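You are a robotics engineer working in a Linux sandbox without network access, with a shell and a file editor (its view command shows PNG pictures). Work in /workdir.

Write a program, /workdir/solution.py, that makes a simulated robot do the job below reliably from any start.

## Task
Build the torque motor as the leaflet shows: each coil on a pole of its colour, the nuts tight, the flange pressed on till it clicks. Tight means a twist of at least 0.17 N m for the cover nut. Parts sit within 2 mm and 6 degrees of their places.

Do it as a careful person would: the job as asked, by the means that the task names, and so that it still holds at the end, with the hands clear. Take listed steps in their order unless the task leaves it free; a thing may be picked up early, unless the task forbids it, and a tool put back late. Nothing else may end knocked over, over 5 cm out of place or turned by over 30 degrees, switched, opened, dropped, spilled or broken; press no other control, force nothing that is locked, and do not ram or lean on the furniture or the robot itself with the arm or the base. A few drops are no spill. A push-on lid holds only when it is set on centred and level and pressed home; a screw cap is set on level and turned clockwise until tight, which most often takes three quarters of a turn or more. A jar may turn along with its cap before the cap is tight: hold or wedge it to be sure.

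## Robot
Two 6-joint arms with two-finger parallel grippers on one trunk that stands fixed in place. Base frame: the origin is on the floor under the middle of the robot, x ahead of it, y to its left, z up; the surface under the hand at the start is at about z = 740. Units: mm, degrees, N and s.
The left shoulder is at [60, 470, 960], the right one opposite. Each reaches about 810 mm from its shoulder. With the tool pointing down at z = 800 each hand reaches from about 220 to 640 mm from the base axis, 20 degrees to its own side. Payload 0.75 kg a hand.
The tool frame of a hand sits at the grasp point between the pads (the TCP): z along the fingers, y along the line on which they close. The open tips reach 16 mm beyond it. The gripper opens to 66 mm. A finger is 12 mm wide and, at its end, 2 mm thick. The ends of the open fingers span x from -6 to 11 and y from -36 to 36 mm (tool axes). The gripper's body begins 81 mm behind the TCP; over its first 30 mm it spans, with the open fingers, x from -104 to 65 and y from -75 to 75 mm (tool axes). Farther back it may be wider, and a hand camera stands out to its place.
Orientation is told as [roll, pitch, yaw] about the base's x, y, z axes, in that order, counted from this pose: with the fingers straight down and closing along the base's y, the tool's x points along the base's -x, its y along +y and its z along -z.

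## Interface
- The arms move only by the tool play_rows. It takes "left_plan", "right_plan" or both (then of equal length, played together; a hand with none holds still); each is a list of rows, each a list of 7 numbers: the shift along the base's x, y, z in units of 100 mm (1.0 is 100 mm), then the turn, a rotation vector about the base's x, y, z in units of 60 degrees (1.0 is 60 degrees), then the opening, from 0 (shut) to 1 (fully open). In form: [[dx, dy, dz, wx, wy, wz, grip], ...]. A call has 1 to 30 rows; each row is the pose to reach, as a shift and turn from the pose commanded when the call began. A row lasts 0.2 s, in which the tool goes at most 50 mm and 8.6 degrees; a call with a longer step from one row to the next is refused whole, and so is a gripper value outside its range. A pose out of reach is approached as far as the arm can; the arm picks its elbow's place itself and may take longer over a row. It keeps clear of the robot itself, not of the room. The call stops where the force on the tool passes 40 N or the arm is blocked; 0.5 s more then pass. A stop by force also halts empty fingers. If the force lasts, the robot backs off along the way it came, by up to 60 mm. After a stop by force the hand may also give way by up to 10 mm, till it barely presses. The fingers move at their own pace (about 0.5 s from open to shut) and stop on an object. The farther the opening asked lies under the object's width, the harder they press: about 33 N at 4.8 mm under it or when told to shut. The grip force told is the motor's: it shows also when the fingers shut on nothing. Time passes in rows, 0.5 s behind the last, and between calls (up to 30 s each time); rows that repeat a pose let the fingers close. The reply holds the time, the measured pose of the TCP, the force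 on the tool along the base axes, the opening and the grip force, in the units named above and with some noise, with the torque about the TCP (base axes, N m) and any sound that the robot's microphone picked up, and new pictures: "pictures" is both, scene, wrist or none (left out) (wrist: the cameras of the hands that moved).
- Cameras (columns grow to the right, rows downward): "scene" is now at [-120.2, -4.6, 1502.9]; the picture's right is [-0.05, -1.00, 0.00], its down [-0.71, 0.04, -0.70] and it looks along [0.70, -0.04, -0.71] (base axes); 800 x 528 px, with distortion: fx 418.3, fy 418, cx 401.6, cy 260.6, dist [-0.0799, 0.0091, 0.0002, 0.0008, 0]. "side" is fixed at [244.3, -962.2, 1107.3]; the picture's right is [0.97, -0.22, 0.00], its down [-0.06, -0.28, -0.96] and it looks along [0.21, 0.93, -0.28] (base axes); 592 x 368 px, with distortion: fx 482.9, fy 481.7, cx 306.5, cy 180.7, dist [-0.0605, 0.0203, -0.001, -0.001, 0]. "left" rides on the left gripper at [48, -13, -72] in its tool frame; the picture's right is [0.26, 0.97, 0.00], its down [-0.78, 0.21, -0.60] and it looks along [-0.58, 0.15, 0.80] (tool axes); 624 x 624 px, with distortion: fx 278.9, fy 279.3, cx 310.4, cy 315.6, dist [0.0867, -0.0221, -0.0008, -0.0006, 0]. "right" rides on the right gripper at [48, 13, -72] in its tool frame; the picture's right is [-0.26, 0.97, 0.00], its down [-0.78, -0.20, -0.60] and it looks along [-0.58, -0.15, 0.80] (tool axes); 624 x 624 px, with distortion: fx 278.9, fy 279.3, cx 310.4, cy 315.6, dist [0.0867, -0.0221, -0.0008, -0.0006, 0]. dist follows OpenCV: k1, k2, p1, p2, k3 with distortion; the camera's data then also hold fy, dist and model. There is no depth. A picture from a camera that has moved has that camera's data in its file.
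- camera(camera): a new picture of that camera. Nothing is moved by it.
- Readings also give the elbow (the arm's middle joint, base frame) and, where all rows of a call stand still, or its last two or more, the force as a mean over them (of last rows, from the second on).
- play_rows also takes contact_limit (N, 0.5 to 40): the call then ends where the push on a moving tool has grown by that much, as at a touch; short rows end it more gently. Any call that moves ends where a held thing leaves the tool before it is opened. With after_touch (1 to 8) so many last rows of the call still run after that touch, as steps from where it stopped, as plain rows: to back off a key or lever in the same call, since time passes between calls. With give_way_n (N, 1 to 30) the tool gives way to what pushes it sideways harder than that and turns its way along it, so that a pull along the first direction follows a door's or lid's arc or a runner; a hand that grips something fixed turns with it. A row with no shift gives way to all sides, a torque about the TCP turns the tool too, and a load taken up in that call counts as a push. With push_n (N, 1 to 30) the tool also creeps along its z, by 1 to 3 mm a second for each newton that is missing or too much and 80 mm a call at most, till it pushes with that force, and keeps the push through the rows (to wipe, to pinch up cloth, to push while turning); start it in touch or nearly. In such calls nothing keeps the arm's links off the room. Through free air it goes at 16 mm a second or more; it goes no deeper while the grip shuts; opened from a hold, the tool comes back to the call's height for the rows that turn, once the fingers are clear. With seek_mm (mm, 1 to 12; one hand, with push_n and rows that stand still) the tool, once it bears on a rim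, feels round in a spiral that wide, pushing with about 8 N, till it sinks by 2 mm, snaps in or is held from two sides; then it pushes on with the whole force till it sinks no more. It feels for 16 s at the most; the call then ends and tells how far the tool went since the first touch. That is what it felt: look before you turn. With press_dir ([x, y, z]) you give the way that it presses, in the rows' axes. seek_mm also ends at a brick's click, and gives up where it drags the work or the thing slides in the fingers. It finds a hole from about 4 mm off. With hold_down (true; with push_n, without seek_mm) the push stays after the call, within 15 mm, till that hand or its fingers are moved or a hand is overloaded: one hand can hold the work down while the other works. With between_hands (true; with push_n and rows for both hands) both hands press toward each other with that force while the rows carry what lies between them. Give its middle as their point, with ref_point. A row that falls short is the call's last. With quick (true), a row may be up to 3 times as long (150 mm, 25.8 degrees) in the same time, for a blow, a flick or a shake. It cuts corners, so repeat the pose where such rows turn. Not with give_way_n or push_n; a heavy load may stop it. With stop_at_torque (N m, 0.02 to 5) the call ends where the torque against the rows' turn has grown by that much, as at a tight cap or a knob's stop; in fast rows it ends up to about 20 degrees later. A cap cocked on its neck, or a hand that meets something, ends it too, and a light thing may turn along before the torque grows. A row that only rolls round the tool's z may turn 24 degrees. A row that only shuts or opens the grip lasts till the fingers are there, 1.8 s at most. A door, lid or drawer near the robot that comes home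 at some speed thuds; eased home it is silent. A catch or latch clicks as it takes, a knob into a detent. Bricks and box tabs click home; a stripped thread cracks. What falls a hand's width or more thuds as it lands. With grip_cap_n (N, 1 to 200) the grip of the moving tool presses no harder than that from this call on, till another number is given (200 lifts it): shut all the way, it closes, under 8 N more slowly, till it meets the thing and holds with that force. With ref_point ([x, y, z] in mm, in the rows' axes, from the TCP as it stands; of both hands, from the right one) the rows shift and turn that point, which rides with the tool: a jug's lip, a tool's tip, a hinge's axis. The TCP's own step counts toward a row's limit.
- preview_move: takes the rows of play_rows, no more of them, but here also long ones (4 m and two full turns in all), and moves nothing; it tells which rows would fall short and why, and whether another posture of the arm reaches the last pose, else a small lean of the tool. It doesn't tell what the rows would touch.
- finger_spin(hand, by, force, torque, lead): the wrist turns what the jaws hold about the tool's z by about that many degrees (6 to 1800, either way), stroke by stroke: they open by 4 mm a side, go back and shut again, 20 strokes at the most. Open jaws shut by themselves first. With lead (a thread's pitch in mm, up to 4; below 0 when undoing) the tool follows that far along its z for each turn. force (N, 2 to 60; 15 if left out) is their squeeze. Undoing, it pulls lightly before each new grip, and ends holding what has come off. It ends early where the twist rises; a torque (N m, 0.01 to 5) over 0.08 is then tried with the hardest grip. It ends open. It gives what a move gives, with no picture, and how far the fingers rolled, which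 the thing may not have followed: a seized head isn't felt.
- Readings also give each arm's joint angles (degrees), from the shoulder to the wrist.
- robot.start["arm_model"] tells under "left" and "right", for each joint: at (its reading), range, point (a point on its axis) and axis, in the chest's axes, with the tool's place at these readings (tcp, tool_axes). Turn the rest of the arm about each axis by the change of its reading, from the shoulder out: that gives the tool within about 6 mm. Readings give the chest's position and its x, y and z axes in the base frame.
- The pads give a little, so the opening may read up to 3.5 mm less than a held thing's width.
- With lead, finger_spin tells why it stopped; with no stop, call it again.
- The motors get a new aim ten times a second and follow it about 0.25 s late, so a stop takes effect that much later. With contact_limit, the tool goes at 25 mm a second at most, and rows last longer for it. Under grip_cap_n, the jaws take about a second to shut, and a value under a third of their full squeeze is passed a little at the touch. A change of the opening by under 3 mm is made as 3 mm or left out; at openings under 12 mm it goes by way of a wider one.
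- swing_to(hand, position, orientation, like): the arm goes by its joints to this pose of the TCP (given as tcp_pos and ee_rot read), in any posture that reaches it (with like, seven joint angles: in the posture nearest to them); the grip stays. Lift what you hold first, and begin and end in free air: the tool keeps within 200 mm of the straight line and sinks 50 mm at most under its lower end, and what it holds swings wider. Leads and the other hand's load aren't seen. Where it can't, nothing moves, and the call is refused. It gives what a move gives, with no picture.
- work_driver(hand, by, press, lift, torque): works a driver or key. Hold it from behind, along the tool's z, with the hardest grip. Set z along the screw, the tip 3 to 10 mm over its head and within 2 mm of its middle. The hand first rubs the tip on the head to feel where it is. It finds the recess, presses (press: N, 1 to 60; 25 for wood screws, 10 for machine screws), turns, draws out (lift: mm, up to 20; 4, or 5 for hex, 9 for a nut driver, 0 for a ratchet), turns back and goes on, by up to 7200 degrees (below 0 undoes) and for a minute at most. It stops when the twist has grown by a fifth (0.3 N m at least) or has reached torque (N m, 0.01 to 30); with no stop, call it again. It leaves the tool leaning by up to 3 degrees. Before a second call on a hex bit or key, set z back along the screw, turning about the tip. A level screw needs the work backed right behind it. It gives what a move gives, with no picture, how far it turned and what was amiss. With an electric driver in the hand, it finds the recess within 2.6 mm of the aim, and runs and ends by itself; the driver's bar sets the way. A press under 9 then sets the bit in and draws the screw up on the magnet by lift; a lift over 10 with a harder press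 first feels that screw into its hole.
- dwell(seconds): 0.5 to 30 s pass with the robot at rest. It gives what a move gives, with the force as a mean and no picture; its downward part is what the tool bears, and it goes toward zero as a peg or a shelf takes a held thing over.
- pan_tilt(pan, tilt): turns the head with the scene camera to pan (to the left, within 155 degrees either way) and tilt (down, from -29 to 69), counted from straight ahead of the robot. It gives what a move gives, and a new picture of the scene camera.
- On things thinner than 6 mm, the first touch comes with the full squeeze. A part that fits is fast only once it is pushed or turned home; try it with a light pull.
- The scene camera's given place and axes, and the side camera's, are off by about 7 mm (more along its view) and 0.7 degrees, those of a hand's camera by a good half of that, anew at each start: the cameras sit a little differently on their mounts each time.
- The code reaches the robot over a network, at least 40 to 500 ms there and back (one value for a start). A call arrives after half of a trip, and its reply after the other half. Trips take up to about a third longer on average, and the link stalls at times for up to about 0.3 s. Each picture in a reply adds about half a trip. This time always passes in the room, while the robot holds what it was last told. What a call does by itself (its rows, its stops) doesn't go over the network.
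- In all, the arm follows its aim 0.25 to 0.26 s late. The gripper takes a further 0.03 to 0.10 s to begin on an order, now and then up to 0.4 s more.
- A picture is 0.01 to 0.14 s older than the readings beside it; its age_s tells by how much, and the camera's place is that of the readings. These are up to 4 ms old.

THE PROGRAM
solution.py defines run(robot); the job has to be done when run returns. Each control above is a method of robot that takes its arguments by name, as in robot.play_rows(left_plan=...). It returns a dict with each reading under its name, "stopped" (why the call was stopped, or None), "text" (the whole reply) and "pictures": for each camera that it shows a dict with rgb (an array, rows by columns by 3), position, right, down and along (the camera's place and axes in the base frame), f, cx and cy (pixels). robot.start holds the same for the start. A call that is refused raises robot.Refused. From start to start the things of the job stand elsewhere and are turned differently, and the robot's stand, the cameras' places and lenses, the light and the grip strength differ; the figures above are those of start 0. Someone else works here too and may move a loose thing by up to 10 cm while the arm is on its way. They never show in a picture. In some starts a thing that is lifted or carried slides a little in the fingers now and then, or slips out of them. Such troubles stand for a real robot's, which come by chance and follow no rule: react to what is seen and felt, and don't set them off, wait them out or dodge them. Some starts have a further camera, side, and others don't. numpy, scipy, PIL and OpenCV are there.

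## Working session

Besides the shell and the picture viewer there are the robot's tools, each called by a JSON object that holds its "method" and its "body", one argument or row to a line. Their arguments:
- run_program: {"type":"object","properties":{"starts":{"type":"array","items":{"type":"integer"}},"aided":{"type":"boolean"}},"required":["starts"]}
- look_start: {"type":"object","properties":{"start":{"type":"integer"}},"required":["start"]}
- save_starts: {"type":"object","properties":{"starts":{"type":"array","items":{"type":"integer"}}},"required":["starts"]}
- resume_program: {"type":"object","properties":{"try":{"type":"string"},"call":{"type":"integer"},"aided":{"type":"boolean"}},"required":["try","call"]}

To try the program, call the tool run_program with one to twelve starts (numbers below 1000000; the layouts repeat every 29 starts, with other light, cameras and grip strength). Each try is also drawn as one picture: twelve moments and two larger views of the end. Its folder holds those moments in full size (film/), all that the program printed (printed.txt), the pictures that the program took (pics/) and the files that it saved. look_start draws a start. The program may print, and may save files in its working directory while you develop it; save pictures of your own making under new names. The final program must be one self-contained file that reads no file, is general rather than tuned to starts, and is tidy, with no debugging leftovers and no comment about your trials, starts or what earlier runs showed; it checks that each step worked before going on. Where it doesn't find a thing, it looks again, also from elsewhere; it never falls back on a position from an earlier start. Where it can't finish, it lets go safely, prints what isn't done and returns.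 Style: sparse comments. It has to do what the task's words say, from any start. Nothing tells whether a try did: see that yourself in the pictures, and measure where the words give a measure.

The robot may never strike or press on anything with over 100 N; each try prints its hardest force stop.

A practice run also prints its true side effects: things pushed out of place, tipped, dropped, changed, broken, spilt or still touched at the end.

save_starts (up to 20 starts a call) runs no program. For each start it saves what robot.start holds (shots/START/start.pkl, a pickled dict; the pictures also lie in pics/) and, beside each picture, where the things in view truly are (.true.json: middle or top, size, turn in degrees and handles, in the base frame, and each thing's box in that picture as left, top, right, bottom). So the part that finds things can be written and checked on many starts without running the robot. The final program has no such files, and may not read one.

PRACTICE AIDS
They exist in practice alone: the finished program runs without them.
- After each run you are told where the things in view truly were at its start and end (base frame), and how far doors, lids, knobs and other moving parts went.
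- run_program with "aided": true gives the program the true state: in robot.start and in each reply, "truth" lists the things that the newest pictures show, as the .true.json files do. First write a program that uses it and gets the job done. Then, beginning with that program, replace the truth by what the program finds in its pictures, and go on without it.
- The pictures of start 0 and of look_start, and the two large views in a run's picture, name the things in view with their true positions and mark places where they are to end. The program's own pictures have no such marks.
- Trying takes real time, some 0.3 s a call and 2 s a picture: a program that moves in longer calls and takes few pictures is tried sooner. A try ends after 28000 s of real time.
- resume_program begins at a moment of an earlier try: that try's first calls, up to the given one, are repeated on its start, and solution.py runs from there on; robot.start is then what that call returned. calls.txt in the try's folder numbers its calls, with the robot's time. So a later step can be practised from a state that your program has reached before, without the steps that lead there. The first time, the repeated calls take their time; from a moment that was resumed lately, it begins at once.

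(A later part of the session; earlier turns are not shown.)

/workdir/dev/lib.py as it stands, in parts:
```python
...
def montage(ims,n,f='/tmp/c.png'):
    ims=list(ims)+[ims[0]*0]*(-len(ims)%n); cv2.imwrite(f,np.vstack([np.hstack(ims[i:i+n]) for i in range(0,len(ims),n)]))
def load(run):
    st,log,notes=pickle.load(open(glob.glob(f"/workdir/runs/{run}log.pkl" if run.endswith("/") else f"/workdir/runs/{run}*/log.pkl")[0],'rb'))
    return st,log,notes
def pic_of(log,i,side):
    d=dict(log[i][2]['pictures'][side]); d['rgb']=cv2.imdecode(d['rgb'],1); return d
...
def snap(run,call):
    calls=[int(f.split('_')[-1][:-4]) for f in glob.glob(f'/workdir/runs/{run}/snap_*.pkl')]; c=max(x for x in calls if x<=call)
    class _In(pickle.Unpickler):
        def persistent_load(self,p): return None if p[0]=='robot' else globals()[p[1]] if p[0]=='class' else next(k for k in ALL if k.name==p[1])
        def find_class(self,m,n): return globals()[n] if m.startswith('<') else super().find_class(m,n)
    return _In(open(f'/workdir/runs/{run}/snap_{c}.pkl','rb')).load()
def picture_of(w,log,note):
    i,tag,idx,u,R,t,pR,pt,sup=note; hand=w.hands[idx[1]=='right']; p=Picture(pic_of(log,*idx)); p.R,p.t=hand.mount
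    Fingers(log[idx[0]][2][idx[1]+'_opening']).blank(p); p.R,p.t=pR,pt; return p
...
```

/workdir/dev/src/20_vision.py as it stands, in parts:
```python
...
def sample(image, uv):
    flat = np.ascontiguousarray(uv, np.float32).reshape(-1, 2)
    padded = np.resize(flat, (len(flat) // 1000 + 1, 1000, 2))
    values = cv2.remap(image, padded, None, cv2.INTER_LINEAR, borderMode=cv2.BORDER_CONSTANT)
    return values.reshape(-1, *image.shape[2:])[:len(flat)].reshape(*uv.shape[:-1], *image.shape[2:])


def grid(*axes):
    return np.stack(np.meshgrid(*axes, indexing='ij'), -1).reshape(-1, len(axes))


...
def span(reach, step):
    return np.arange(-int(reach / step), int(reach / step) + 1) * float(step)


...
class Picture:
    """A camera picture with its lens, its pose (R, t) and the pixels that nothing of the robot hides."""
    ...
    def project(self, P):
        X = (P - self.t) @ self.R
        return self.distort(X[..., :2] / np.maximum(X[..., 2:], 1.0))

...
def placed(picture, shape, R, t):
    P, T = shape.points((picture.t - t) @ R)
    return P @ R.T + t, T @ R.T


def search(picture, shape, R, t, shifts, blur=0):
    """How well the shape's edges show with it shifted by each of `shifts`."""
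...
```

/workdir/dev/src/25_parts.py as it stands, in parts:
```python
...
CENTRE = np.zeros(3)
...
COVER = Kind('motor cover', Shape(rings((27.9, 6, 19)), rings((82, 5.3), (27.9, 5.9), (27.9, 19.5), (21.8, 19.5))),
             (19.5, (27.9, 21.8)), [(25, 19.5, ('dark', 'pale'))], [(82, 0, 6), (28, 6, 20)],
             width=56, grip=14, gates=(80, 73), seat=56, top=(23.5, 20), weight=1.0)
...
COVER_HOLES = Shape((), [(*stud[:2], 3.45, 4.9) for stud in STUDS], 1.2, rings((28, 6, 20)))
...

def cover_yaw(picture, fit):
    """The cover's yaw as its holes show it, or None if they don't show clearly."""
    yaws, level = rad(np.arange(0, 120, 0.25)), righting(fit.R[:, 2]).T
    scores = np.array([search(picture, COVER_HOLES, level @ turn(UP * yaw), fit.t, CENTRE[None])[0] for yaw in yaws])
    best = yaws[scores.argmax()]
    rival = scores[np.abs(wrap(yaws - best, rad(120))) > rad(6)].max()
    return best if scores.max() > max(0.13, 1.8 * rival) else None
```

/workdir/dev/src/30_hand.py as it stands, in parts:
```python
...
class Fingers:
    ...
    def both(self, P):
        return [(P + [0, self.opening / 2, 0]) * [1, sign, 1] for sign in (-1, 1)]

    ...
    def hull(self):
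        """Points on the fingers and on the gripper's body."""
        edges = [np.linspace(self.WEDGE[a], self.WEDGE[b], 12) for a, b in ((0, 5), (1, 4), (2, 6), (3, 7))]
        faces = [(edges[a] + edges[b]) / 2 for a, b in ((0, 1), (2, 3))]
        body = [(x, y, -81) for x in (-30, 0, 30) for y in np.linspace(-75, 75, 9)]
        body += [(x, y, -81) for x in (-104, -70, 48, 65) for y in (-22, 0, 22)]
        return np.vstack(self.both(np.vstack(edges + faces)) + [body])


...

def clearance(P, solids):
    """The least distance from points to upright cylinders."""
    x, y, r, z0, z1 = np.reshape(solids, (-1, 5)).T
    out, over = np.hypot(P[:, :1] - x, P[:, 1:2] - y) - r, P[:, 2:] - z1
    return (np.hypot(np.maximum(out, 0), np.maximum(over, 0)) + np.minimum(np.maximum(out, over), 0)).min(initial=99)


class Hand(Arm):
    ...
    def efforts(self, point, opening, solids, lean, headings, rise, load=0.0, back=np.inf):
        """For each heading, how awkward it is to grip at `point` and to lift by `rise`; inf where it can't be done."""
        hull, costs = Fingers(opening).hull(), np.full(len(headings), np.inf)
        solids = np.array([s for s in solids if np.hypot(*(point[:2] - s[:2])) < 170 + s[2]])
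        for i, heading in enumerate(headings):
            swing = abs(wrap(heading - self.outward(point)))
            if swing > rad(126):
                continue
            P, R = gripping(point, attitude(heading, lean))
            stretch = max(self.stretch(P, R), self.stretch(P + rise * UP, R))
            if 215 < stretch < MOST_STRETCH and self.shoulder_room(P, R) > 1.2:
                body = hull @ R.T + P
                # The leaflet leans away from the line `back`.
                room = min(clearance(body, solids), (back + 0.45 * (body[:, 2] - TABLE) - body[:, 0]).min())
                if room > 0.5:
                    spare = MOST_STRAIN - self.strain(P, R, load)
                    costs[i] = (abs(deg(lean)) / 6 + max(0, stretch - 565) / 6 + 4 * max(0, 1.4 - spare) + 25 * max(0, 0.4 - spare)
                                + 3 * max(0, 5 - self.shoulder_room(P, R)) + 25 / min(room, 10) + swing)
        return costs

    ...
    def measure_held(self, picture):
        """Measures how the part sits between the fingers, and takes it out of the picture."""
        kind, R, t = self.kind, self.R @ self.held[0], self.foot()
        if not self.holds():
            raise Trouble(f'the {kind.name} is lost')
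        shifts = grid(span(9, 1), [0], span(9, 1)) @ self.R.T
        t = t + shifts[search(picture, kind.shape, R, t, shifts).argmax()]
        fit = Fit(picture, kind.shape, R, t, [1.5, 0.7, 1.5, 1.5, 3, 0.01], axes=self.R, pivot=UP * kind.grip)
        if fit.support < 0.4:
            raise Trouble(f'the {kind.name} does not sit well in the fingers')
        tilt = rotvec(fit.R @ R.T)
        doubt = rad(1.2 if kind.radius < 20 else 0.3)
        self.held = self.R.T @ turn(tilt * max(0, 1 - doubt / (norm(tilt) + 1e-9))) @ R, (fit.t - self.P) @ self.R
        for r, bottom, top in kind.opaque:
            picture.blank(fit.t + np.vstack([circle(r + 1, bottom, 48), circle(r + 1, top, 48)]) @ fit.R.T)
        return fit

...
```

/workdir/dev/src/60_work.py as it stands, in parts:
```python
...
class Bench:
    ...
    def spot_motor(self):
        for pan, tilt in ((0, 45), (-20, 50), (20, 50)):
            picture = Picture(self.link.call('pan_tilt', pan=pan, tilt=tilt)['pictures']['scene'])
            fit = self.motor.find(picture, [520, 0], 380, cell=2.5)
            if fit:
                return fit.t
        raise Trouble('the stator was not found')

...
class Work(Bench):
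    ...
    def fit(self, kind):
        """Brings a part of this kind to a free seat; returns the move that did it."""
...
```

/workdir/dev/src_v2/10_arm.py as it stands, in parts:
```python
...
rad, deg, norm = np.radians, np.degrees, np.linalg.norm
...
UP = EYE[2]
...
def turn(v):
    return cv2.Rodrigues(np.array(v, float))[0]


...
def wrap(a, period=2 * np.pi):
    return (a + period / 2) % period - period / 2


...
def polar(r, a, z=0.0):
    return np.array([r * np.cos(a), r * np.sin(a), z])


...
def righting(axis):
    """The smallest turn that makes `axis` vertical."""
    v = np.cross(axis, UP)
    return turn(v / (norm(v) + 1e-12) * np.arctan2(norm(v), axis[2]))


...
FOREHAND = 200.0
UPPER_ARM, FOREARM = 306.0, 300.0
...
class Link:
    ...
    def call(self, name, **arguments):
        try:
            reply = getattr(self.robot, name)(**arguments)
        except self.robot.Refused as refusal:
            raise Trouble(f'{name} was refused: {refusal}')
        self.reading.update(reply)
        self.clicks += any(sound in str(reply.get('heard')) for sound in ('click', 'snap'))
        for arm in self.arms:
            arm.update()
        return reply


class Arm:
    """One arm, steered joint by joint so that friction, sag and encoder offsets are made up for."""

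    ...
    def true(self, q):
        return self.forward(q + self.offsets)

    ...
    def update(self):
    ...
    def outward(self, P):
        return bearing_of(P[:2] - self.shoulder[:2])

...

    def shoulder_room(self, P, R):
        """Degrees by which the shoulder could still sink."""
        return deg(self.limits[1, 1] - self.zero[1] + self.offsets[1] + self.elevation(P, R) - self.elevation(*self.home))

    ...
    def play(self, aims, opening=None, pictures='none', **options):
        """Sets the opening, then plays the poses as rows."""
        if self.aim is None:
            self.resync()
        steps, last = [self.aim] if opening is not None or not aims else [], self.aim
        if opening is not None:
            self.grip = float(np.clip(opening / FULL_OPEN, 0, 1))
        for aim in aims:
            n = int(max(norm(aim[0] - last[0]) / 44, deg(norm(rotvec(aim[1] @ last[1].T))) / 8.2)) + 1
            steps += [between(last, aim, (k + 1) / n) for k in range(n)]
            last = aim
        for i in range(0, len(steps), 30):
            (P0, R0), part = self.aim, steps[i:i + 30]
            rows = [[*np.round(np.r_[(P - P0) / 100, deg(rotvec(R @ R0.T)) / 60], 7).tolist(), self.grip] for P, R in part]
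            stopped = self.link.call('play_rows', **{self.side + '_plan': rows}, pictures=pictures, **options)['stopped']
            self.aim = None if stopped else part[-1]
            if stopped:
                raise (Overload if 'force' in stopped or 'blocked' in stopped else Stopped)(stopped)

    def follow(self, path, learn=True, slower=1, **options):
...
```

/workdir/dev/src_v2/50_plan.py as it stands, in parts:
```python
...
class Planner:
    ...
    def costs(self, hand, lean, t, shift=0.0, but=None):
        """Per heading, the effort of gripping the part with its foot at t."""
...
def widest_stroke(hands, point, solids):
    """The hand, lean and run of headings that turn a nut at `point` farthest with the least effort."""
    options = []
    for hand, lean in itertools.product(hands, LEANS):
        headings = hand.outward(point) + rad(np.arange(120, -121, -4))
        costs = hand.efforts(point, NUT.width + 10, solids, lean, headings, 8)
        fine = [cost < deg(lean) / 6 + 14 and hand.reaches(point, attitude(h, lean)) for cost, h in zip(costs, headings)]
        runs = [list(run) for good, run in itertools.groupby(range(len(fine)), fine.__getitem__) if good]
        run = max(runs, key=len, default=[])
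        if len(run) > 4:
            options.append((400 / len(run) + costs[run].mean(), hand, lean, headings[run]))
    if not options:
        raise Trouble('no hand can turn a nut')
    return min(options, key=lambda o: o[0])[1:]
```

```bash
cd /workdir; cat dev/debug.py; cat dev/lib.py; cat dev/test_plan.py; cat dev/calls.py; cat dev/ins_stats.py
```

```text
# ======== development only
import pickle, time, traceback, os, sys
np.set_printoptions(precision=2,suppress=True,linewidth=200)
LOG=[]; NOTES=[]; OUT=open('out.txt','w'); LINK=[None]; BASE=[0]
def trace(*a):
    l=LINK[0]; print(f"[{BASE[0]+len(LOG)} {l.reading['time_s']:.0f}s]",*a,file=OUT,flush=True)
_call=Link.call
def _logged(self,name,**kw):
    LINK[0]=self; r=_call(self,name,**kw); keep={k:v for k,v in r.items() if k!='text'}
    keep['pictures']={c:dict(p,rgb=cv2.imencode('.jpg',p['rgb'],[cv2.IMWRITE_JPEG_QUALITY,97,cv2.IMWRITE_JPEG_SAMPLING_FACTOR,cv2.IMWRITE_JPEG_SAMPLING_FACTOR_444])[1]) for c,p in r.get('pictures',{}).items()}
    LOG.append((name,kw,keep,[(a.q.copy(),a.offsets.copy(),a.sag.copy()) for a in self.arms]))
    if r.get('stopped'): trace('STOPPED',r['stopped'][:130])
    extra={k:v for k,v in r.items() if k not in KEYS and k not in('truth','taken','stops so far') and 'mean force' not in k and 'joints allow' not in k and not k.startswith('stopped')}
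    if extra: trace('REPLY',extra)
    return r
KEYS={'stopped','text','time_s','pictures','chest position','chest axes','head pan, tilt','arm_model'}|{s+'_'+k for s in('left','right') for k in('tcp_pos','ee_rot','force','ft_torque','opening','grip_force','joint angles','elbow')}
Link.call=_logged
_fit=Fit.__init__
def _fitted(self,picture,shape,R,t,*a,**k):
    _fit(self,picture,shape,R,t,*a,**k); self.picture=picture; self.shape=shape
Fit.__init__=_fitted
def show(fit,tag):
    p=fit.picture; P=placed(p,fit.shape,fit.R,fit.t)[0]; u=p.project(P); u=u[sample(p.free,u)>.99]
    NOTES.append((BASE[0]+len(LOG),tag,getattr(p,'index',None),u.astype(np.float32),fit.R,fit.t,p.R,p.t,fit.support))
def truth(name,near):
    tr=[t for t in LINK[0].reading.get('truth') or [] if t['name']==name]
    if not tr: return ''
    t=min(tr,key=lambda t:norm(np.array(t['centre'][:2])-near[:2])); return t['centre'],t['yaw'],t['tilt']
def peek(hand):
    if 'truth' not in LINK[0].reading: return ''
    LINK[0].call('camera',camera=hand.side); return truth('cover nut',hand.P)
def wrapfit(owner,name,tag,what):
    f=getattr(owner,name)
    def g(*a,**k):
        r=f(*a,**k); fit=r[1] if isinstance(r,tuple) else r
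        if fit is None: trace('  '+tag,'NONE'); return r
        nm=what(a); show(fit,tag+' '+nm); trace(f'  {tag} {nm} t',fit.t,'tilt',deg(rotvec(righting(fit.R[:,2]).T))[:2],f'yaw {deg(bearing_of(fit.R[:,0])):.1f} sup {fit.support:.2f}/{fit.count}',truth(nm,fit.t))
        return r
    setattr(owner,name,g)
wrapfit(Motor,'find','find',lambda a:'motor stator'); wrapfit(Motor,'sight','sight',lambda a:'motor stator'); wrapfit(Work,'approach','locate',lambda a:a[1].part.kind.name); wrapfit(Hand,'measure_held','held',lambda a:a[0].kind.name)
_measure=Bench.measure
def _measured(self,p,kind,foot):
    f=_measure(self,p,kind,foot); show(f,'measure '+kind.name); trace('measured',kind.name,round(foot[2],1),f.off,f'tilt {f.tilt:.1f} sup {f.support:.2f}/{f.count}'); return f
Bench.measure=_measured
def wrapins(name):
    f=getattr(Insertion,name)
    def g(self,*a,**k):
        r=f(self,*a,**k); trace('   ',name,*[round(x,1) for x in a[:1]],self.place(),r if r is not None else ''); return r
    setattr(Insertion,name,g)
for _n in('hover','press','feel','enter','sink'): wrapins(_n)
_stroke=Screwing.stroke
def _stroked(self,*a,**k):
    r=_stroke(self,*a,**k); h=self.hand; self.total=getattr(self,'total',0)+r[0]*360
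    trace('rolled',round(self.total),(h.P+h.R@GRIP_POINT-self.point)@attitude(heading_of(h.R)),h.opening,round(h.torque[2],2),r[1],peek(h) if k else ''); return r
Screwing.stroke=_stroked
_yaw=cover_yaw
def cover_yaw(*a):
    r=_yaw(*a); trace('  cover yaw',r if r is None else round(deg(r),1)); return r
_ws=widest_stroke
def widest_stroke(*a):
    r=_ws(*a); trace('stroke',r[0].side,round(deg(r[1])),deg(r[2][[0,-1]])); return r
_look=Hand.look
def _looked(self,*a,**k):
    p=_look(self,*a,**k); p.index=(len(LOG)-1,self.side); return p
Hand.look=_looked
_settle=Arm.settle
def _settled(self,P,R,tip,**k):
    n=len(LOG); ok=_settle(self,P,R,tip,**k); trace(f'  settle {ok:.1f}',len(LOG)-n,self.P+self.R@tip-P-R@tip,deg(rotvec(self.R@R.T))); return ok
Arm.settle=_settled
_best=Planner.best
def _planned(self,*a,**k):
    t=time.process_time(); m=_best(self,*a,**k); trace(f'  plan {self.kind.name} {m.hand.side} lean {slant(-m.take[:,2]):.0f} take {deg(heading_of(m.take)):.0f} give {deg(heading_of(m.give)):.0f} cost {m.cost:.1f}',m.part.t[:2],'seat' if m.spot is None else 'SPOT',m.seat if m.spot is None else m.spot,f'cpu {time.process_time()-t:.1f}'); return m
Planner.best=_planned
_trouble=Trouble.__init__
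def _troubled(self,*a):
    _trouble(self,*a)
    if not isinstance(self,Stopped) and LINK[0]: trace('TROUBLE',type(self).__name__,*a)
Trouble.__init__=_troubled
_observe=Bench.observe
def _observed(self,*a,**k):
    old=list(self.loose); _observe(self,*a,**k); new=[p for p in self.loose if p not in old]; gone=[p for p in old if p not in self.loose]
    if new or gone: trace('  map +',[(p.kind.name,*p.t[:2].round().astype(int).tolist()) for p in new],'-',[p.kind.name for p in gone])
Bench.observe=_observed
ALL=COILS+[BEARING,ROTOR,COVER,NUT,FLANGE]
class _Out(pickle.Pickler):
    def persistent_id(self,o):
        if isinstance(o,Kind): return ('kind',o.name)
        if o is LINK[0].robot: return ('robot',)
        if isinstance(o,type) and globals().get(o.__name__) is o and o.__name__ in('Work','Link','Hand','Motor','Calibration','Part'): return ('class',o.__name__)
def snapshot(w):
    pics=w.link.reading.pop('pictures'); _Out(open(f'snap_{BASE[0]+len(LOG)}.pkl','wb'),2).dump(w); w.link.reading['pictures']=pics
def restore(robot,run,call):
    class _In(pickle.Unpickler):
        def persistent_load(self,p): return robot if p[0]=='robot' else globals()[p[1]] if p[0]=='class' else next(k for k in ALL if k.name==p[1])
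    w=_In(open(f'/workdir/runs/{run}/snap_{call}.pkl','rb')).load(); w.link.reading.update(robot.start); LINK[0]=w.link; BASE[0]=call
    return w
_step=Work.add
def _stepped(self,kind,*a,**k):
    trace('=====',kind.name); snapshot(self); return _step(self,kind,*a,**k)
Work.add=_stepped
_run=run
def run(robot):
    t0=time.time(); LINK[0]=Link(robot)
    try: (globals().get('experiment') or _run)(robot)
    except Exception: traceback.print_exc(file=OUT); traceback.print_exc(limit=-2)
    finally:
        import resource
        trace('real time',round(time.time()-t0),'cpu',round(time.process_time()),'MB',resource.getrusage(resource.RUSAGE_SELF).ru_maxrss//1000); pickle.dump((robot.start,LOG,NOTES),open('log.pkl','wb'))
import glob,pickle,sys
for _f in sorted(glob.glob('/workdir/dev/src/*.py')): exec(compile(open(_f).read(),_f,'exec'))
_pi=Picture.__init__
def _pinit(self,d): _pi(self,d); self.rgb=np.asarray(d['rgb'],np.float32)/255
Picture.__init__=_pinit
np.set_printoptions(precision=2,suppress=True,linewidth=200)
def overlay(pic,items,sc=2,col=(255,0,255)):
    im=cv2.resize((pic.rgb[...,::-1]*255).astype(np.uint8),None,fx=sc,fy=sc,interpolation=cv2.INTER_CUBIC)
    for shape,R,t in items:
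        u=pic.project(placed(pic,shape,R,t)[0]); u=u[sample(pic.free,u)>.99]
        for x in u: cv2.circle(im,tuple(np.round((x+.5)*sc-.5).astype(int).tolist()),1,col,-1)
    return im
def cut(pic,im,t,half,size=400):
    sc=im.shape[0]/pic.rgb.shape[0]; u=pic.project(np.array(t,float))*sc; h=half*pic.focal[0]/((t-pic.t)@pic.R[:,2])*sc
    M=np.array([[size/2/h,0,size/2-u[0]*size/2/h],[0,size/2/h,size/2-u[1]*size/2/h]])
    return cv2.warpAffine(im,M,(size,size),flags=cv2.INTER_CUBIC)
def montage(ims,n,f='/tmp/c.png'):
    ims=list(ims)+[ims[0]*0]*(-len(ims)%n); cv2.imwrite(f,np.vstack([np.hstack(ims[i:i+n]) for i in range(0,len(ims),n)]))
def load(run):
    st,log,notes=pickle.load(open(glob.glob(f"/workdir/runs/{run}log.pkl" if run.endswith("/") else f"/workdir/runs/{run}*/log.pkl")[0],'rb'))
    return st,log,notes
def pic_of(log,i,side):
    d=dict(log[i][2]['pictures'][side]); d['rgb']=cv2.imdecode(d['rgb'],1); return d
def notes_montage(run,sel,n=4,size=380,half=None,f='/tmp/c.png'):
    st,log,notes=load(run); ims=[]
    for i,tag,idx,u,R,t,pR,pt,sup in notes:
        if idx is None or not sel(i,tag): continue
        im=cv2.resize(pic_of(log,*idx)['rgb'][...,::-1],None,fx=3,fy=3,interpolation=cv2.INTER_CUBIC)
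        c=(u.min(0)+u.max(0))/2*3 if len(u) else np.array([936,700]); h=(half or max(np.ptp(u,axis=0).max()*.62,40) if len(u) else 300)*3
        M=np.array([[size/2/h,0,size/2-c[0]*size/2/h],[0,size/2/h,size/2-c[1]*size/2/h]]); im=cv2.warpAffine(cv2.GaussianBlur(im,(0,0),max(h/size*.8,.1)),M,(size,size))
        for x in ((u+.5)*3-.5)@M[:,:2].T+M[:,2]: cv2.circle(im,tuple(np.round(x*16).astype(int).tolist()),12,(255,0,255),-1,cv2.LINE_AA,4)
        cv2.putText(im,f'{i} {tag} {sup:.2f}',(3,14),0,.5,(255,255,255),1); ims.append(im)
    montage(ims,n,f)
ALL=COILS+[BEARING,ROTOR,COVER,NUT,FLANGE]
def snap(run,call):
    calls=[int(f.split('_')[-1][:-4]) for f in glob.glob(f'/workdir/runs/{run}/snap_*.pkl')]; c=max(x for x in calls if x<=call)
    class _In(pickle.Unpickler):
        def persistent_load(self,p): return None if p[0]=='robot' else globals()[p[1]] if p[0]=='class' else next(k for k in ALL if k.name==p[1])
        def find_class(self,m,n): return globals()[n] if m.startswith('<') else super().find_class(m,n)
    return _In(open(f'/workdir/runs/{run}/snap_{c}.pkl','rb')).load()
def picture_of(w,log,note):
    i,tag,idx,u,R,t,pR,pt,sup=note; hand=w.hands[idx[1]=='right']; p=Picture(pic_of(log,*idx)); p.R,p.t=hand.mount
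    Fingers(log[idx[0]][2][idx[1]+'_opening']).blank(p); p.R,p.t=pR,pt; return p
def full(items,n=3,size=440,f='/tmp/c.png'):
    ims=[]
    for run,call,tg in items:
        st,log,notes=load(run); ns=[x for x in notes if x[0]==call and tg in x[1]]
        im=cv2.resize(pic_of(log,*ns[0][2])['rgb'][...,::-1],None,fx=2,fy=2)
        for note,col in zip(ns,((255,0,255),(0,255,0),(255,255,0))*3):
            for x in note[3]: cv2.circle(im,tuple(np.round(x*2+.5).astype(int).tolist()),2,col,-1)
        im=cv2.resize(im,(size,size),interpolation=cv2.INTER_AREA); cv2.putText(im,f'{run[4:]} {call} '+' '.join(f'{x[8]:.2f}' for x in ns),(3,14),0,.5,(255,255,255),1); ims.append(im)
    montage(ims,n,f)
exec(open('/workdir/dev/lib.py').read())
import types,time
L=pickle.load(open('dev/layouts.pkl','rb'))
def trace(*a): print(*a)
KINDS={k.name:k for k in COILS+[BEARING,ROTOR,COVER,NUT,FLANGE]}
for s in map(int,sys.argv[1:]):
    rng=np.random.default_rng(s)
    st=pickle.load(open(f'shots/{s%29}/start.pkl','rb')); w=Work(types.SimpleNamespace(start=st)); t0=time.time()
    if s>28:
        for h in w.hands: h.offsets=rad(rng.normal(0,1.5,6))
    m=[t for t in L[s%29] if t['name']=='motor stator'][0]; w.calibration.places.append(np.r_[m['centre'][:2],rad(m['yaw'])])
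    for k in range(6): w.motor.votes[k,k%3]=1
    w.loose=[Part(KINDS[t['name']],on_table(t['centre']),rad(t['yaw'])) for t in L[s%29] if t['name'] in KINDS]
    things = [part.t + circle(part.kind.radius, 0) for part in w.loose] + [w.motor.t + circle(82, 0)]
    w.table_edge = cv2.convexHull(np.vstack(things)[:, :2].astype(np.float32))[:, 0]
    out=[f'{s}({s%29}):']
    def go(kind,parts,may):
        mv=Planner(w,kind).best(parts,may); w.busy=mv.hand; out.append(f"{kind.name.split()[-1][:2]}{mv.hand.side[0].upper()}{slant(-mv.take[:,2]):.0f}"+(f'[{mv.cost:.0f}]' if mv.cost>34 else '')+('>' if mv.spot is not None else ''))
        if mv.spot is not None: mv.part.t=mv.spot; mv.part.yaw+=heading_of(mv.give)-heading_of(mv.take)
        return mv
    try:
      for kind,n in STEPS:
        if kind is COVER:
            to_come = COVER.solids(w.motor.at(COVER.seat * UP)) + [s for stud in STUDS for s in NUT.solids(w.motor.at(stud + NUT_TIGHT * UP))]
            for p in w.of_kind(NUT)+w.of_kind(FLANGE):
                if Planner(w,p.kind,to_come).ease(p)>Planner(w,p.kind).ease(p)+8: out.append('early'); go(p.kind,[p],'always')
        for _ in range(n):
            may='if easier'
            for _ in range(3):
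                mv=go(kind,w.of_kind(kind),may); may='never'
                if mv.spot is None: break
            w.loose.remove(mv.part)
            if kind is NUT:
                h,l,hs=widest_stroke(w.hands,w.motor.at(mv.seat+UP*(NUT_TIGHT+NUT.grip)),w.motor.solids()); out.append(f'({h.side[0]}{deg(l):.0f}/{deg(np.ptp(hs)):.0f})')
            w.motor.fitted.append((kind,mv.seat+UP*(NUT_TIGHT if kind is NUT else kind.seat)))
    except Trouble as e: out.append(f'!!! {e}')
    print(*out,f'{time.time()-t0:.0f}s',flush=True)
exec(open('/workdir/dev/lib.py').read())
st,log,notes=load(sys.argv[1]); side=sys.argv[2]; base=int(sys.argv[5]) if len(sys.argv)>5 else 0
np.set_printoptions(precision=1)
for i in range(int(sys.argv[3])-1-base,int(sys.argv[4])-base):
    name,kw,r,arms=log[i]; rows=kw.get(side+'_plan'); q=deg(arms[side=='right'][0])
    print(i+1+base,name[:5],(len(rows),np.array(rows[-1][:3])*100,round(rows[-1][6],2)) if rows else '','P',np.array(r[side+'_tcp_pos']),'F',np.array(r[side+'_force']).round().astype(int),'q',q,r[side+'_opening'],'STOP' if r.get('stopped') else '',r.get('heard',''))
import re,glob,sys
for f in sorted(glob.glob(f'runs/{sys.argv[1]}*/out.txt')):
    out=[]; cur=None
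    for l in open(f):
        m=re.search(r'plan (\w+) (\w+) (\w)\w+ lean (\d+)',l)
        if m: plan=f'{m[2][:3]}{m[3].upper()}{m[4]}'
        if '=====' in l: n=0
        if re.search(r'\] +press [\d.]+ \[',l): n+=1
        m=re.search(r'enter [\d.]+ \[(.*)\] (\w+)',l)
        if m:
            v=[float(x) for x in m[1].split()]; out.append(f'{plan}:{n}'+('' if m[2]=='True' else 'X')+f'({v[0]:.1f},{v[1]:.1f})'); n=0
        m=re.search(r'sink \[(.*)\] (\w+)',l)
        if m and (n or m[2]!='True'): out[-1]+=f's{n}'+('' if m[2]=='True' else 'X'); n=0
        if 'STOPPED' in l: out.append('!')
    print(f.split('/')[1][4:],*out)
```

View /workdir/start0/pics/000_scene.png

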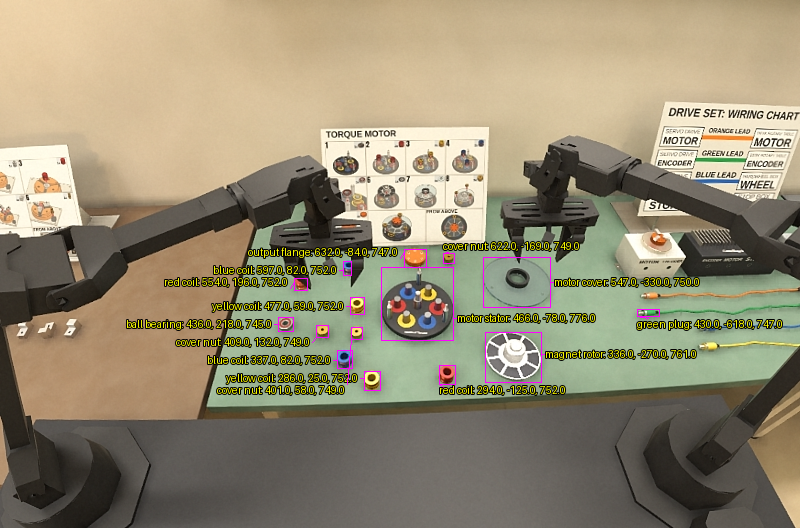

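```bash
cd /workdir; ls shots/3 shots/3/pics; python - <<'E'
import json,glob,cv2,numpy as np
t=json.load(open(glob.glob('shots/3/pics/*scene*.true.json')[0]))
print(type(t)); 
L=t if isinstance(t,list) else t.get('things',t)
print([x['name'] for x in L])
E
```

```text
shots/3:
pics
start.pkl

shots/3/pics:
000_left.json
000_left.png
000_left.true.json
000_right.json
000_right.png
000_right.true.json
000_scene.json
000_scene.png
000_scene.true.json
000_side.json
000_side.png
000_side.true.json
<class 'dict'>
['motor stator', 'red coil', 'yellow coil', 'blue coil', 'red coil', 'yellow coil', 'blue coil', 'ball bearing', 'magnet rotor', 'motor cover', 'output flange', 'cover nut', 'cover nut', 'cover nut']
```

```bash
cd /workdir; cat > /tmp/leaf.py <<'E'
exec(open('/workdir/dev/lib.py').read())
ims=[]
for s in (30,31,32,33,34,35,37,39,41,42,45,54):
    st,log,notes=load(f'024_start{s}/')
    k=[i for i,l in enumerate(log) if l[0]=='pan_tilt'][0]
    d=pic_of(log,k,'scene'); im=d['rgb'][...,::-1]
    p=Picture(d); m=[n for n in notes if n[1].startswith('find')][0]
    u=p.project(np.array([720,m[5][1],850.]))
    x,y=int(u[0]),int(u[1])
    c=im[max(y-75,0):y+75,max(x-125,0):x+125]
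    c=cv2.resize(c,(500,300),interpolation=cv2.INTER_CUBIC); cv2.putText(c,str(s),(3,14),0,.6,(0,0,255),2); ims.append(c)
montage(ims,3)
E
python /tmp/leaf.py
```

```text
(no output)
```

View /tmp/c.png

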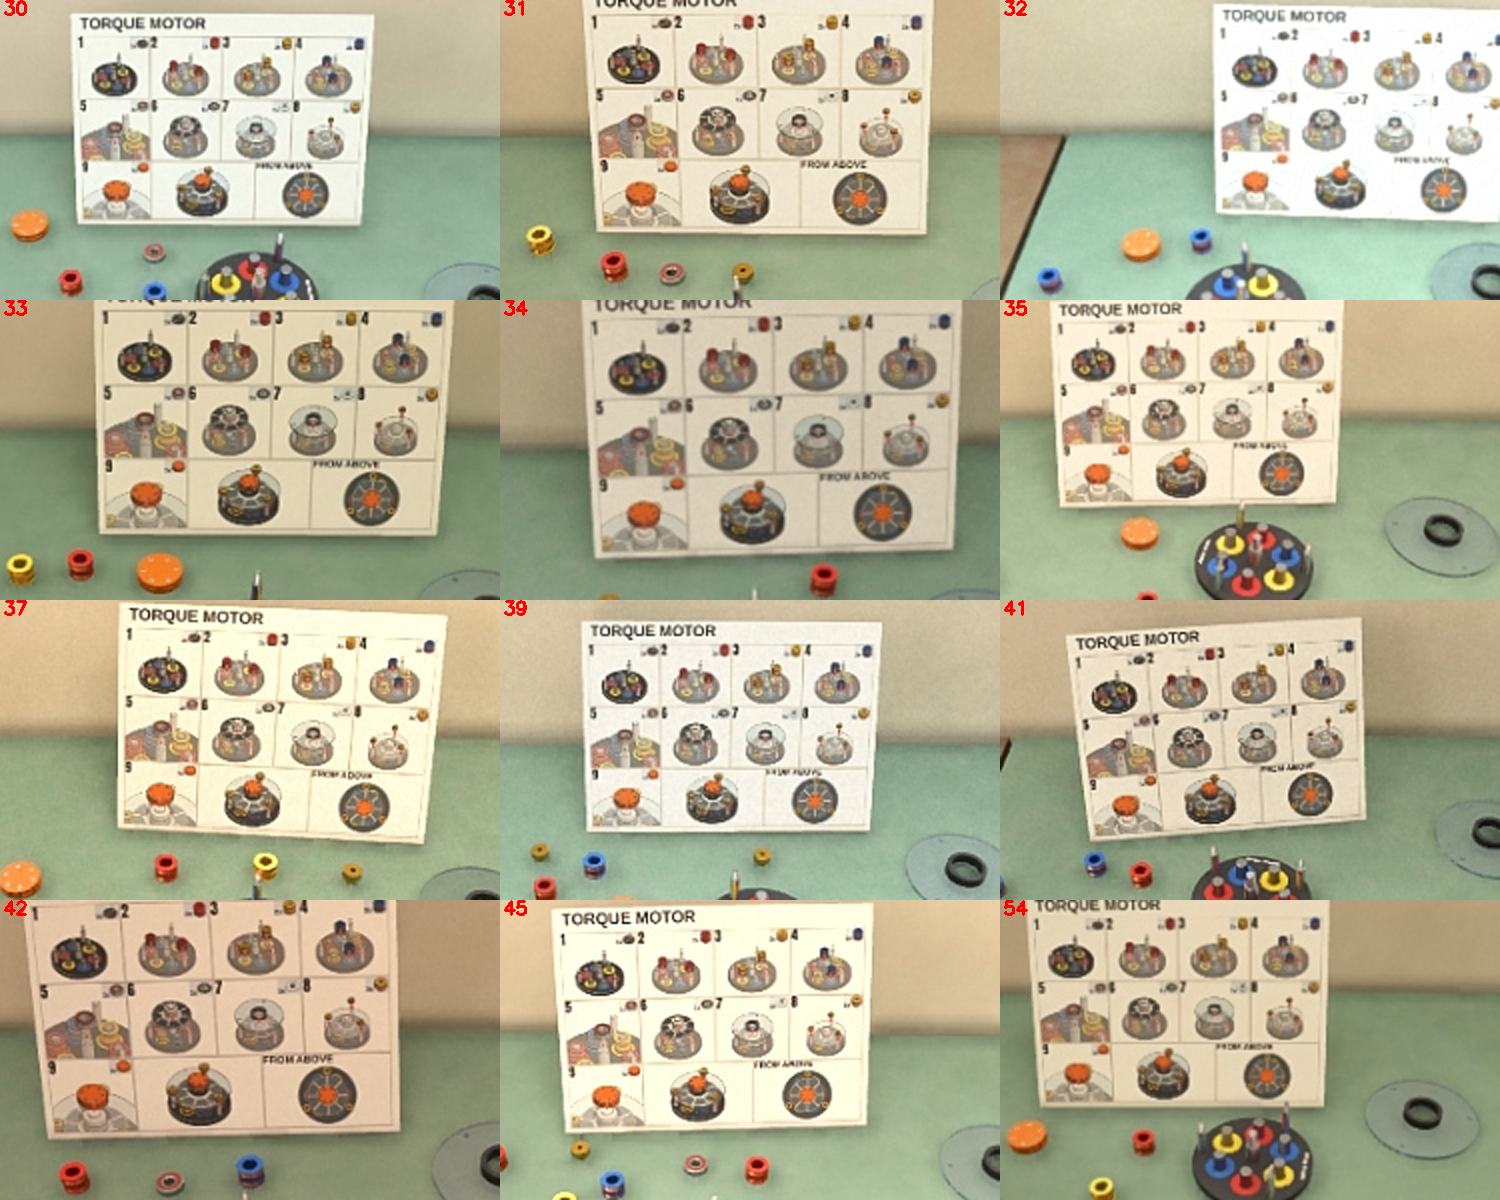

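```bash
cd /workdir; cat > /tmp/cy.py <<'E'
exec(open('/workdir/dev/lib.py').read())
import types
items=[]
for s in (31,32,33,34,37,39,41,42,54):
    run=f'024_start{s}'; st,log,notes=load(run+'/'); 
    for n in notes:
        if n[1]=='held motor cover':
            w=snap(run,n[0]); p=picture_of(w,log,n); fit=types.SimpleNamespace(R=n[4],t=n[5])
            yaws=rad(np.arange(-10,10.01,.25)); sc=np.array([search(p,COVER_HOLES,n[4]@turn(UP*y),n[5],CENTRE[None])[0] for y in yaws])
            k=sc.argmax(); rival=sc[np.abs(yaws-yaws[k])>rad(3)].max()
            P,T=placed(p,COVER_HOLES,n[4],n[5]); fr=(sample(p.free,p.project(P))>.99).mean()
            print(s,n[0],f'z {n[5][2]-740:.0f} dyaw {deg(yaws[k]):.2f} score {sc[k]:.2f} rival {rival:.2f} free {fr:.2f} n {len(P)}')
E
python /tmp/cy.py; grep -h "cover" runs/024_start54/out.txt | grep -v nut | cut -c1-170 | head -40
```

```text
31 257 z 18 dyaw 0.00 score 0.43 rival 0.05 free 1.00 n 54
31 273 z 100 dyaw 9.00 score 0.06 rival 0.05 free 0.31 n 54
31 275 z 86 dyaw 10.00 score 0.06 rival 0.05 free 0.31 n 54
32 317 z 15 dyaw 1.50 score 0.45 rival 0.05 free 1.00 n 54
32 362 z 100 dyaw 8.00 score 0.05 rival 0.00 free 0.00 n 54
32 364 z 89 dyaw 7.25 score 0.03 rival 0.00 free 0.00 n 54
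33 291 z 100 dyaw 0.00 score 0.34 rival 0.12 free 1.00 n 54
33 293 z 90 dyaw 0.00 score 0.29 rival 0.06 free 1.00 n 54
34 352 z 100 dyaw 0.25 score 0.28 rival 0.10 free 0.93 n 54
34 354 z 86 dyaw 0.25 score 0.34 rival 0.09 free 0.93 n 54
37 347 z 101 dyaw 0.00 score 0.20 rival 0.04 free 0.69 n 54
37 349 z 89 dyaw 0.00 score 0.21 rival 0.03 free 0.69 n 54
39 328 z 106 dyaw 0.00 score 0.44 rival 0.08 free 1.00 n 54
39 330 z 89 dyaw 0.00 score 0.43 rival 0.05 free 1.00 n 54
41 356 z 100 dyaw 0.00 score 0.28 rival 0.18 free 1.00 n 54
41 358 z 86 dyaw 0.00 score 0.26 rival 0.14 free 1.00 n 54
42 287 z 18 dyaw 0.25 score 0.28 rival 0.10 free 1.00 n 54
42 305 z 98 dyaw 0.00 score 0.32 rival 0.17 free 1.00 n 54
42 307 z 90 dyaw 0.00 score 0.32 rival 0.09 free 1.00 n 54
54 382 z 99 dyaw -3.50 score 0.28 rival 0.15 free 0.50 n 36
54 384 z 89 dyaw -3.50 score 0.27 rival 0.11 free 0.50 n 36
54 430 z 87 dyaw -3.50 score 0.25 rival 0.11 free 0.50 n 36
54 470 z 87 dyaw -3.25 score 0.20 rival 0.12 free 0.50 n 36
54 515 z 17 dyaw -3.50 score 0.23 rival 0.16 free 0.50 n 36
54 546 z 99 dyaw -0.25 score 0.29 rival 0.14 free 0.50 n 36
54 548 z 89 dyaw -0.25 score 0.31 rival 0.10 free 0.50 n 36
[361 481s] ===== motor cover
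[361 481s]   plan motor cover right lean 50 take 40 give 29 cost 27.5 [ 670.33 -249.65] seat [0. 0. 0.] cpu 0.1
[363 488s]   cover yaw None
[365 494s]   cover yaw 57.7
[366 498s]   locate motor cover t [ 669.37 -248.14  740.37] tilt [-0.08 -0.09] yaw 0.0 sup 0.78/223 
[366 498s]   plan motor cover right lean 50 take 0 give 51 cost 27.3 [ 669.37 -248.14] seat [0. 0. 0.] cpu 0.1
[369 507s]   cover yaw 57.7
[369 507s]   locate motor cover t [ 669.52 -248.95  740.34] tilt [-0.24  0.04] yaw -0.0 sup 0.78/223 
[382 523s]   held motor cover t [573.96  -0.63 839.34] tilt [0.04 0.4 ] yaw 110.3 sup 0.54/142 
[384 524s]   held motor cover t [574.4    1.28 829.47] tilt [0.27 0.24] yaw 109.6 sup 0.54/142 
[430 565s]   held motor cover t [572.62  -2.49 827.43] tilt [-0.32  0.89] yaw 109.8 sup 0.57/141 
[470 600s]   held motor cover t [572.44   0.45 826.79] tilt [-0.1   0.51] yaw 108.9 sup 0.58/142 
[512 637s] TROUBLE Trouble the motor cover did not go on
[515 644s]   held motor cover t [ 667.87 -247.98  757.11] tilt [0.16 1.59] yaw 59.2 sup 0.52/143 
[534 679s]   plan motor cover right lean 50 take 0 give 50 cost 27.2 [ 668.83 -249.2 ] seat [0. 0. 0.] cpu 0.1
[536 686s]   cover yaw None
[538 692s]   cover yaw 55.2
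[539 696s]   locate motor cover t [ 668.48 -248.86  740.46] tilt [-0.12  0.06] yaw -0.0 sup 0.76/223 
[539 696s]   plan motor cover right lean 50 take 0 give 54 cost 27.4 [ 668.48 -248.86] seat [0. 0. 0.] cpu 0.1
[546 708s]   held motor cover t [574.96  -1.41 838.96] tilt [ 0.03 -0.87] yaw 108.6 sup 0.56/141 
[548 709s]   held motor cover t [572.84   2.3  829.25] tilt [ 0.12 -0.41] yaw 108.6 sup 0.50/141 
[573 732s] measured motor cover 56.0 [ 0.52 -0.16 -0.08] tilt 0.1 sup 0.75/182
```

```bash
cd /workdir; cp -r dev/src dev/src_v3; python - <<'E'
import re
def sub(f,a,b,n=1):
    p=f'/workdir/dev/src/{f}'; s=open(p).read(); assert s.count(a)==n,(f,a,s.count(a)); open(p,'w').write(s.replace(a,b))

# 1. any stop makes both aims unknown
sub('10_arm.py',"""        for arm in self.arms:
            arm.update()
        return reply
""","""        for arm in self.arms:
            arm.update()
            arm.aim = None if reply.get('stopped') else arm.aim
        if reply.get('stopped'):
            raise (Overload if 'force' in reply['stopped'] or 'blocked' in reply['stopped'] else Stopped)(reply['stopped'])
        return reply
""")
sub('10_arm.py',"""            stopped = self.link.call('play_rows', **{self.side + '_plan': rows}, pictures=pictures, **options)['stopped']
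            self.aim = None if stopped else part[-1]
            if stopped:
                raise (Overload if 'force' in stopped or 'blocked' in stopped else Stopped)(stopped)
""","""            self.link.call('play_rows', **{self.side + '_plan': rows}, pictures=pictures, **options)
            self.aim = part[-1]
""")
sub('10_arm.py','''    def shoulder_room(self, P, R):''','''    def wrist_bend(self, P, R):
        """Degrees between the forearm and the tool."""
        wrist, elevation = P - FOREHAND * R[:, 2], self.elevation(P, R)
        elbow = self.shoulder + UPPER_ARM * polar(np.cos(elevation), self.outward(wrist), np.sin(elevation))
        return deg(np.arccos(np.clip((wrist - elbow) @ R[:, 2] / FOREARM, -1, 1)))

    def shoulder_room(self, P, R):''')

# 2. hull
sub('30_hand.py','''        """Points on the fingers and on the gripper's body."""
        edges = [np.linspace(self.WEDGE[a], self.WEDGE[b], 12) for a, b in ((0, 5), (1, 4), (2, 6), (3, 7))]
        faces = [(edges[a] + edges[b]) / 2 for a, b in ((0, 1), (2, 3))]
        body = [(x, y, -81) for x in (-30, 0, 30) for y in np.linspace(-75, 75, 9)]
        body += [(x, y, -81) for x in (-104, -70, 48, 65) for y in (-22, 0, 22)]
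        return np.vstack(self.both(np.vstack(edges + faces)) + [body])
''','''        """Points on the fingers, their carriages, the camera and the gripper's body."""
        edges = [np.linspace(self.WEDGE[a], self.WEDGE[b], 12) for a, b in ((0, 5), (1, 4), (2, 6), (3, 7))]
        faces = [(edges[a] + edges[b]) / 2 for a, b in ((0, 1), (2, 3), (0, 2))]
        carriage = grid([24], [6, 13, 20, 27], [-46, -54, -62, -70])
        camera = [(x, y, z) for x, z in ((43, -75), (55, -66), (65, -79)) for y in span(24, 8)]
        body = [grid([30], span(75, 7.5), [-81]), grid([-30, 0], span(75, 25), [-81]), grid([-104, -70], span(22, 22), [-81])]
        return np.vstack(self.both(np.vstack(edges + faces + [carriage])) + [camera] + body)
''')

# 3. lean cost, wrist bend
sub('30_hand.py','''def clearance(P, solids):''','''def lean_effort(lean):
    return deg(lean) / 6 + max(0, deg(lean) - 28) ** 2 / 40


def clearance(P, solids):''')
sub('30_hand.py','''                    costs[i] = (abs(deg(lean)) / 6 + max(0, stretch - 565) / 6 + 4 * max(0, 1.4 - spare) + 25 * max(0, 0.4 - spare)
                                + 3 * max(0, 5 - self.shoulder_room(P, R)) + 25 / min(room, 10) + swing)
''','''                    costs[i] = (lean_effort(lean) + swing + 25 / min(room, 10) + max(0, stretch - 565) / 6
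                                + 4 * max(0, 1.4 - spare) + 25 * max(0, 0.4 - spare)
                                + 3 * max(0, 5 - self.shoulder_room(P, R)) + max(0, 30 - self.wrist_bend(P, R)) / 3)
''')
sub('50_plan.py','cost < deg(lean) / 6 + 14','cost < lean_effort(lean) + 14')

# cover yaw in the grip
sub('25_parts.py','''def cover_yaw(picture, fit):
    """The cover's yaw as its holes show it, or None if they don't show clearly."""
    yaws, level = rad(np.arange(0, 120, 0.25)), righting(fit.R[:, 2]).T
    scores = np.array([search(picture, COVER_HOLES, level @ turn(UP * yaw), fit.t, CENTRE[None])[0] for yaw in yaws])
    best = yaws[scores.argmax()]
    rival = scores[np.abs(wrap(yaws - best, rad(120))) > rad(6)].max()
    return best if scores.max() > max(0.13, 1.8 * rival) else None
''','''def cover_yaw(picture, fit, reach=60):
    """By how much the holes show the cover turned from its fit, or None if they don't show clearly."""
    yaws = rad(span(reach, 0.25))
    scores = np.array([search(picture, COVER_HOLES, fit.R @ turn(UP * yaw), fit.t, CENTRE[None])[0] for yaw in yaws])
    best = yaws[scores.argmax()]
    rival = scores[np.abs(wrap(yaws - best, rad(120))) > rad(5)].max()
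    return best if scores.max() > max(0.14, 1.7 * rival) else None
''')
sub('30_hand.py','''        self.held = self.R.T @ turn(tilt * max(0, 1 - doubt / (norm(tilt) + 1e-9))) @ R, (fit.t - self.P) @ self.R
''','''        twist = kind is COVER and cover_yaw(picture, fit, 8) or 0.0
        self.held = self.R.T @ turn(tilt * max(0, 1 - doubt / (norm(tilt) + 1e-9))) @ R @ turn(UP * twist), (fit.t - self.P) @ self.R
''')
E
cat > /tmp/cy.py <<'E'
exec(open('/workdir/dev/lib.py').read())
import types
items=[]
for s in (31,32,33,34,37,39,41,42,54):
    run=f'024_start{s}'; st,log,notes=load(run+'/'); out=[]
    for n in notes:
        if n[1] in('held motor cover','locate motor cover'):
            w=snap(run,n[0]); p=picture_of(w,log,n); fit=types.SimpleNamespace(R=n[4],t=n[5])
            y=cover_yaw(p,fit,8 if n[1][0]=='h' else 60); out.append(f"{n[1][0]}{n[0]}:{None if y is None else round(deg(y),2)}")
    print(s,*out)
E
python /tmp/cy.py; grep -h -c STOPPED runs/024*/out.txt | tr '\n' ' '; grep -h STOPPED runs/02[34]*/out.txt | sed 's/^\[[^]]*\]//' | cut -c1-70 | sed 's/[0-9.]\+/N/g' | sort | uniq -c
```

```text
31 l250:25.75 h257:0.0 l266:56.0 h273:None h275:None
32 l309:33.5 h317:1.5 l329:None l355:54.5 h362:None h364:None
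33 l283:52.75 l285:53.0 h291:0.0 h293:0.0
34 l344:39.75 l346:39.5 h352:0.25 h354:0.25
37 l339:30.0 l341:30.0 h347:0.0 h349:0.0
39 l320:42.75 l322:42.75 h328:0.0 h330:0.0
41 l347:42.0 l349:42.0 h356:None h358:0.0
42 l278:-54.75 h287:0.25 l296:-34.25 h305:0.0 h307:0.0
54 l366:None l369:57.75 h382:-3.5 h384:-3.5 h430:-3.5 h470:-3.25 h515:-3.5 l539:55.25 h546:-0.25 h548:-0.25
2 7 11 8 10 0 9 7 9 6 1 10       8  STOPPED stopped in row N (left hand): the force on the tool passed it
      5  STOPPED stopped in row N (left hand): the held thing left the tool; t
     57  STOPPED stopped in row N (left hand): the torque grew by the amount a
      1  STOPPED stopped in row N (right hand): the force on the tool passed 
     13  STOPPED stopped in row N (right hand): the force on the tool passed i
      2  STOPPED stopped in row N (right hand): the held thing left the tool; 
     91  STOPPED stopped in row N (right hand): the torque grew by the amount 
```

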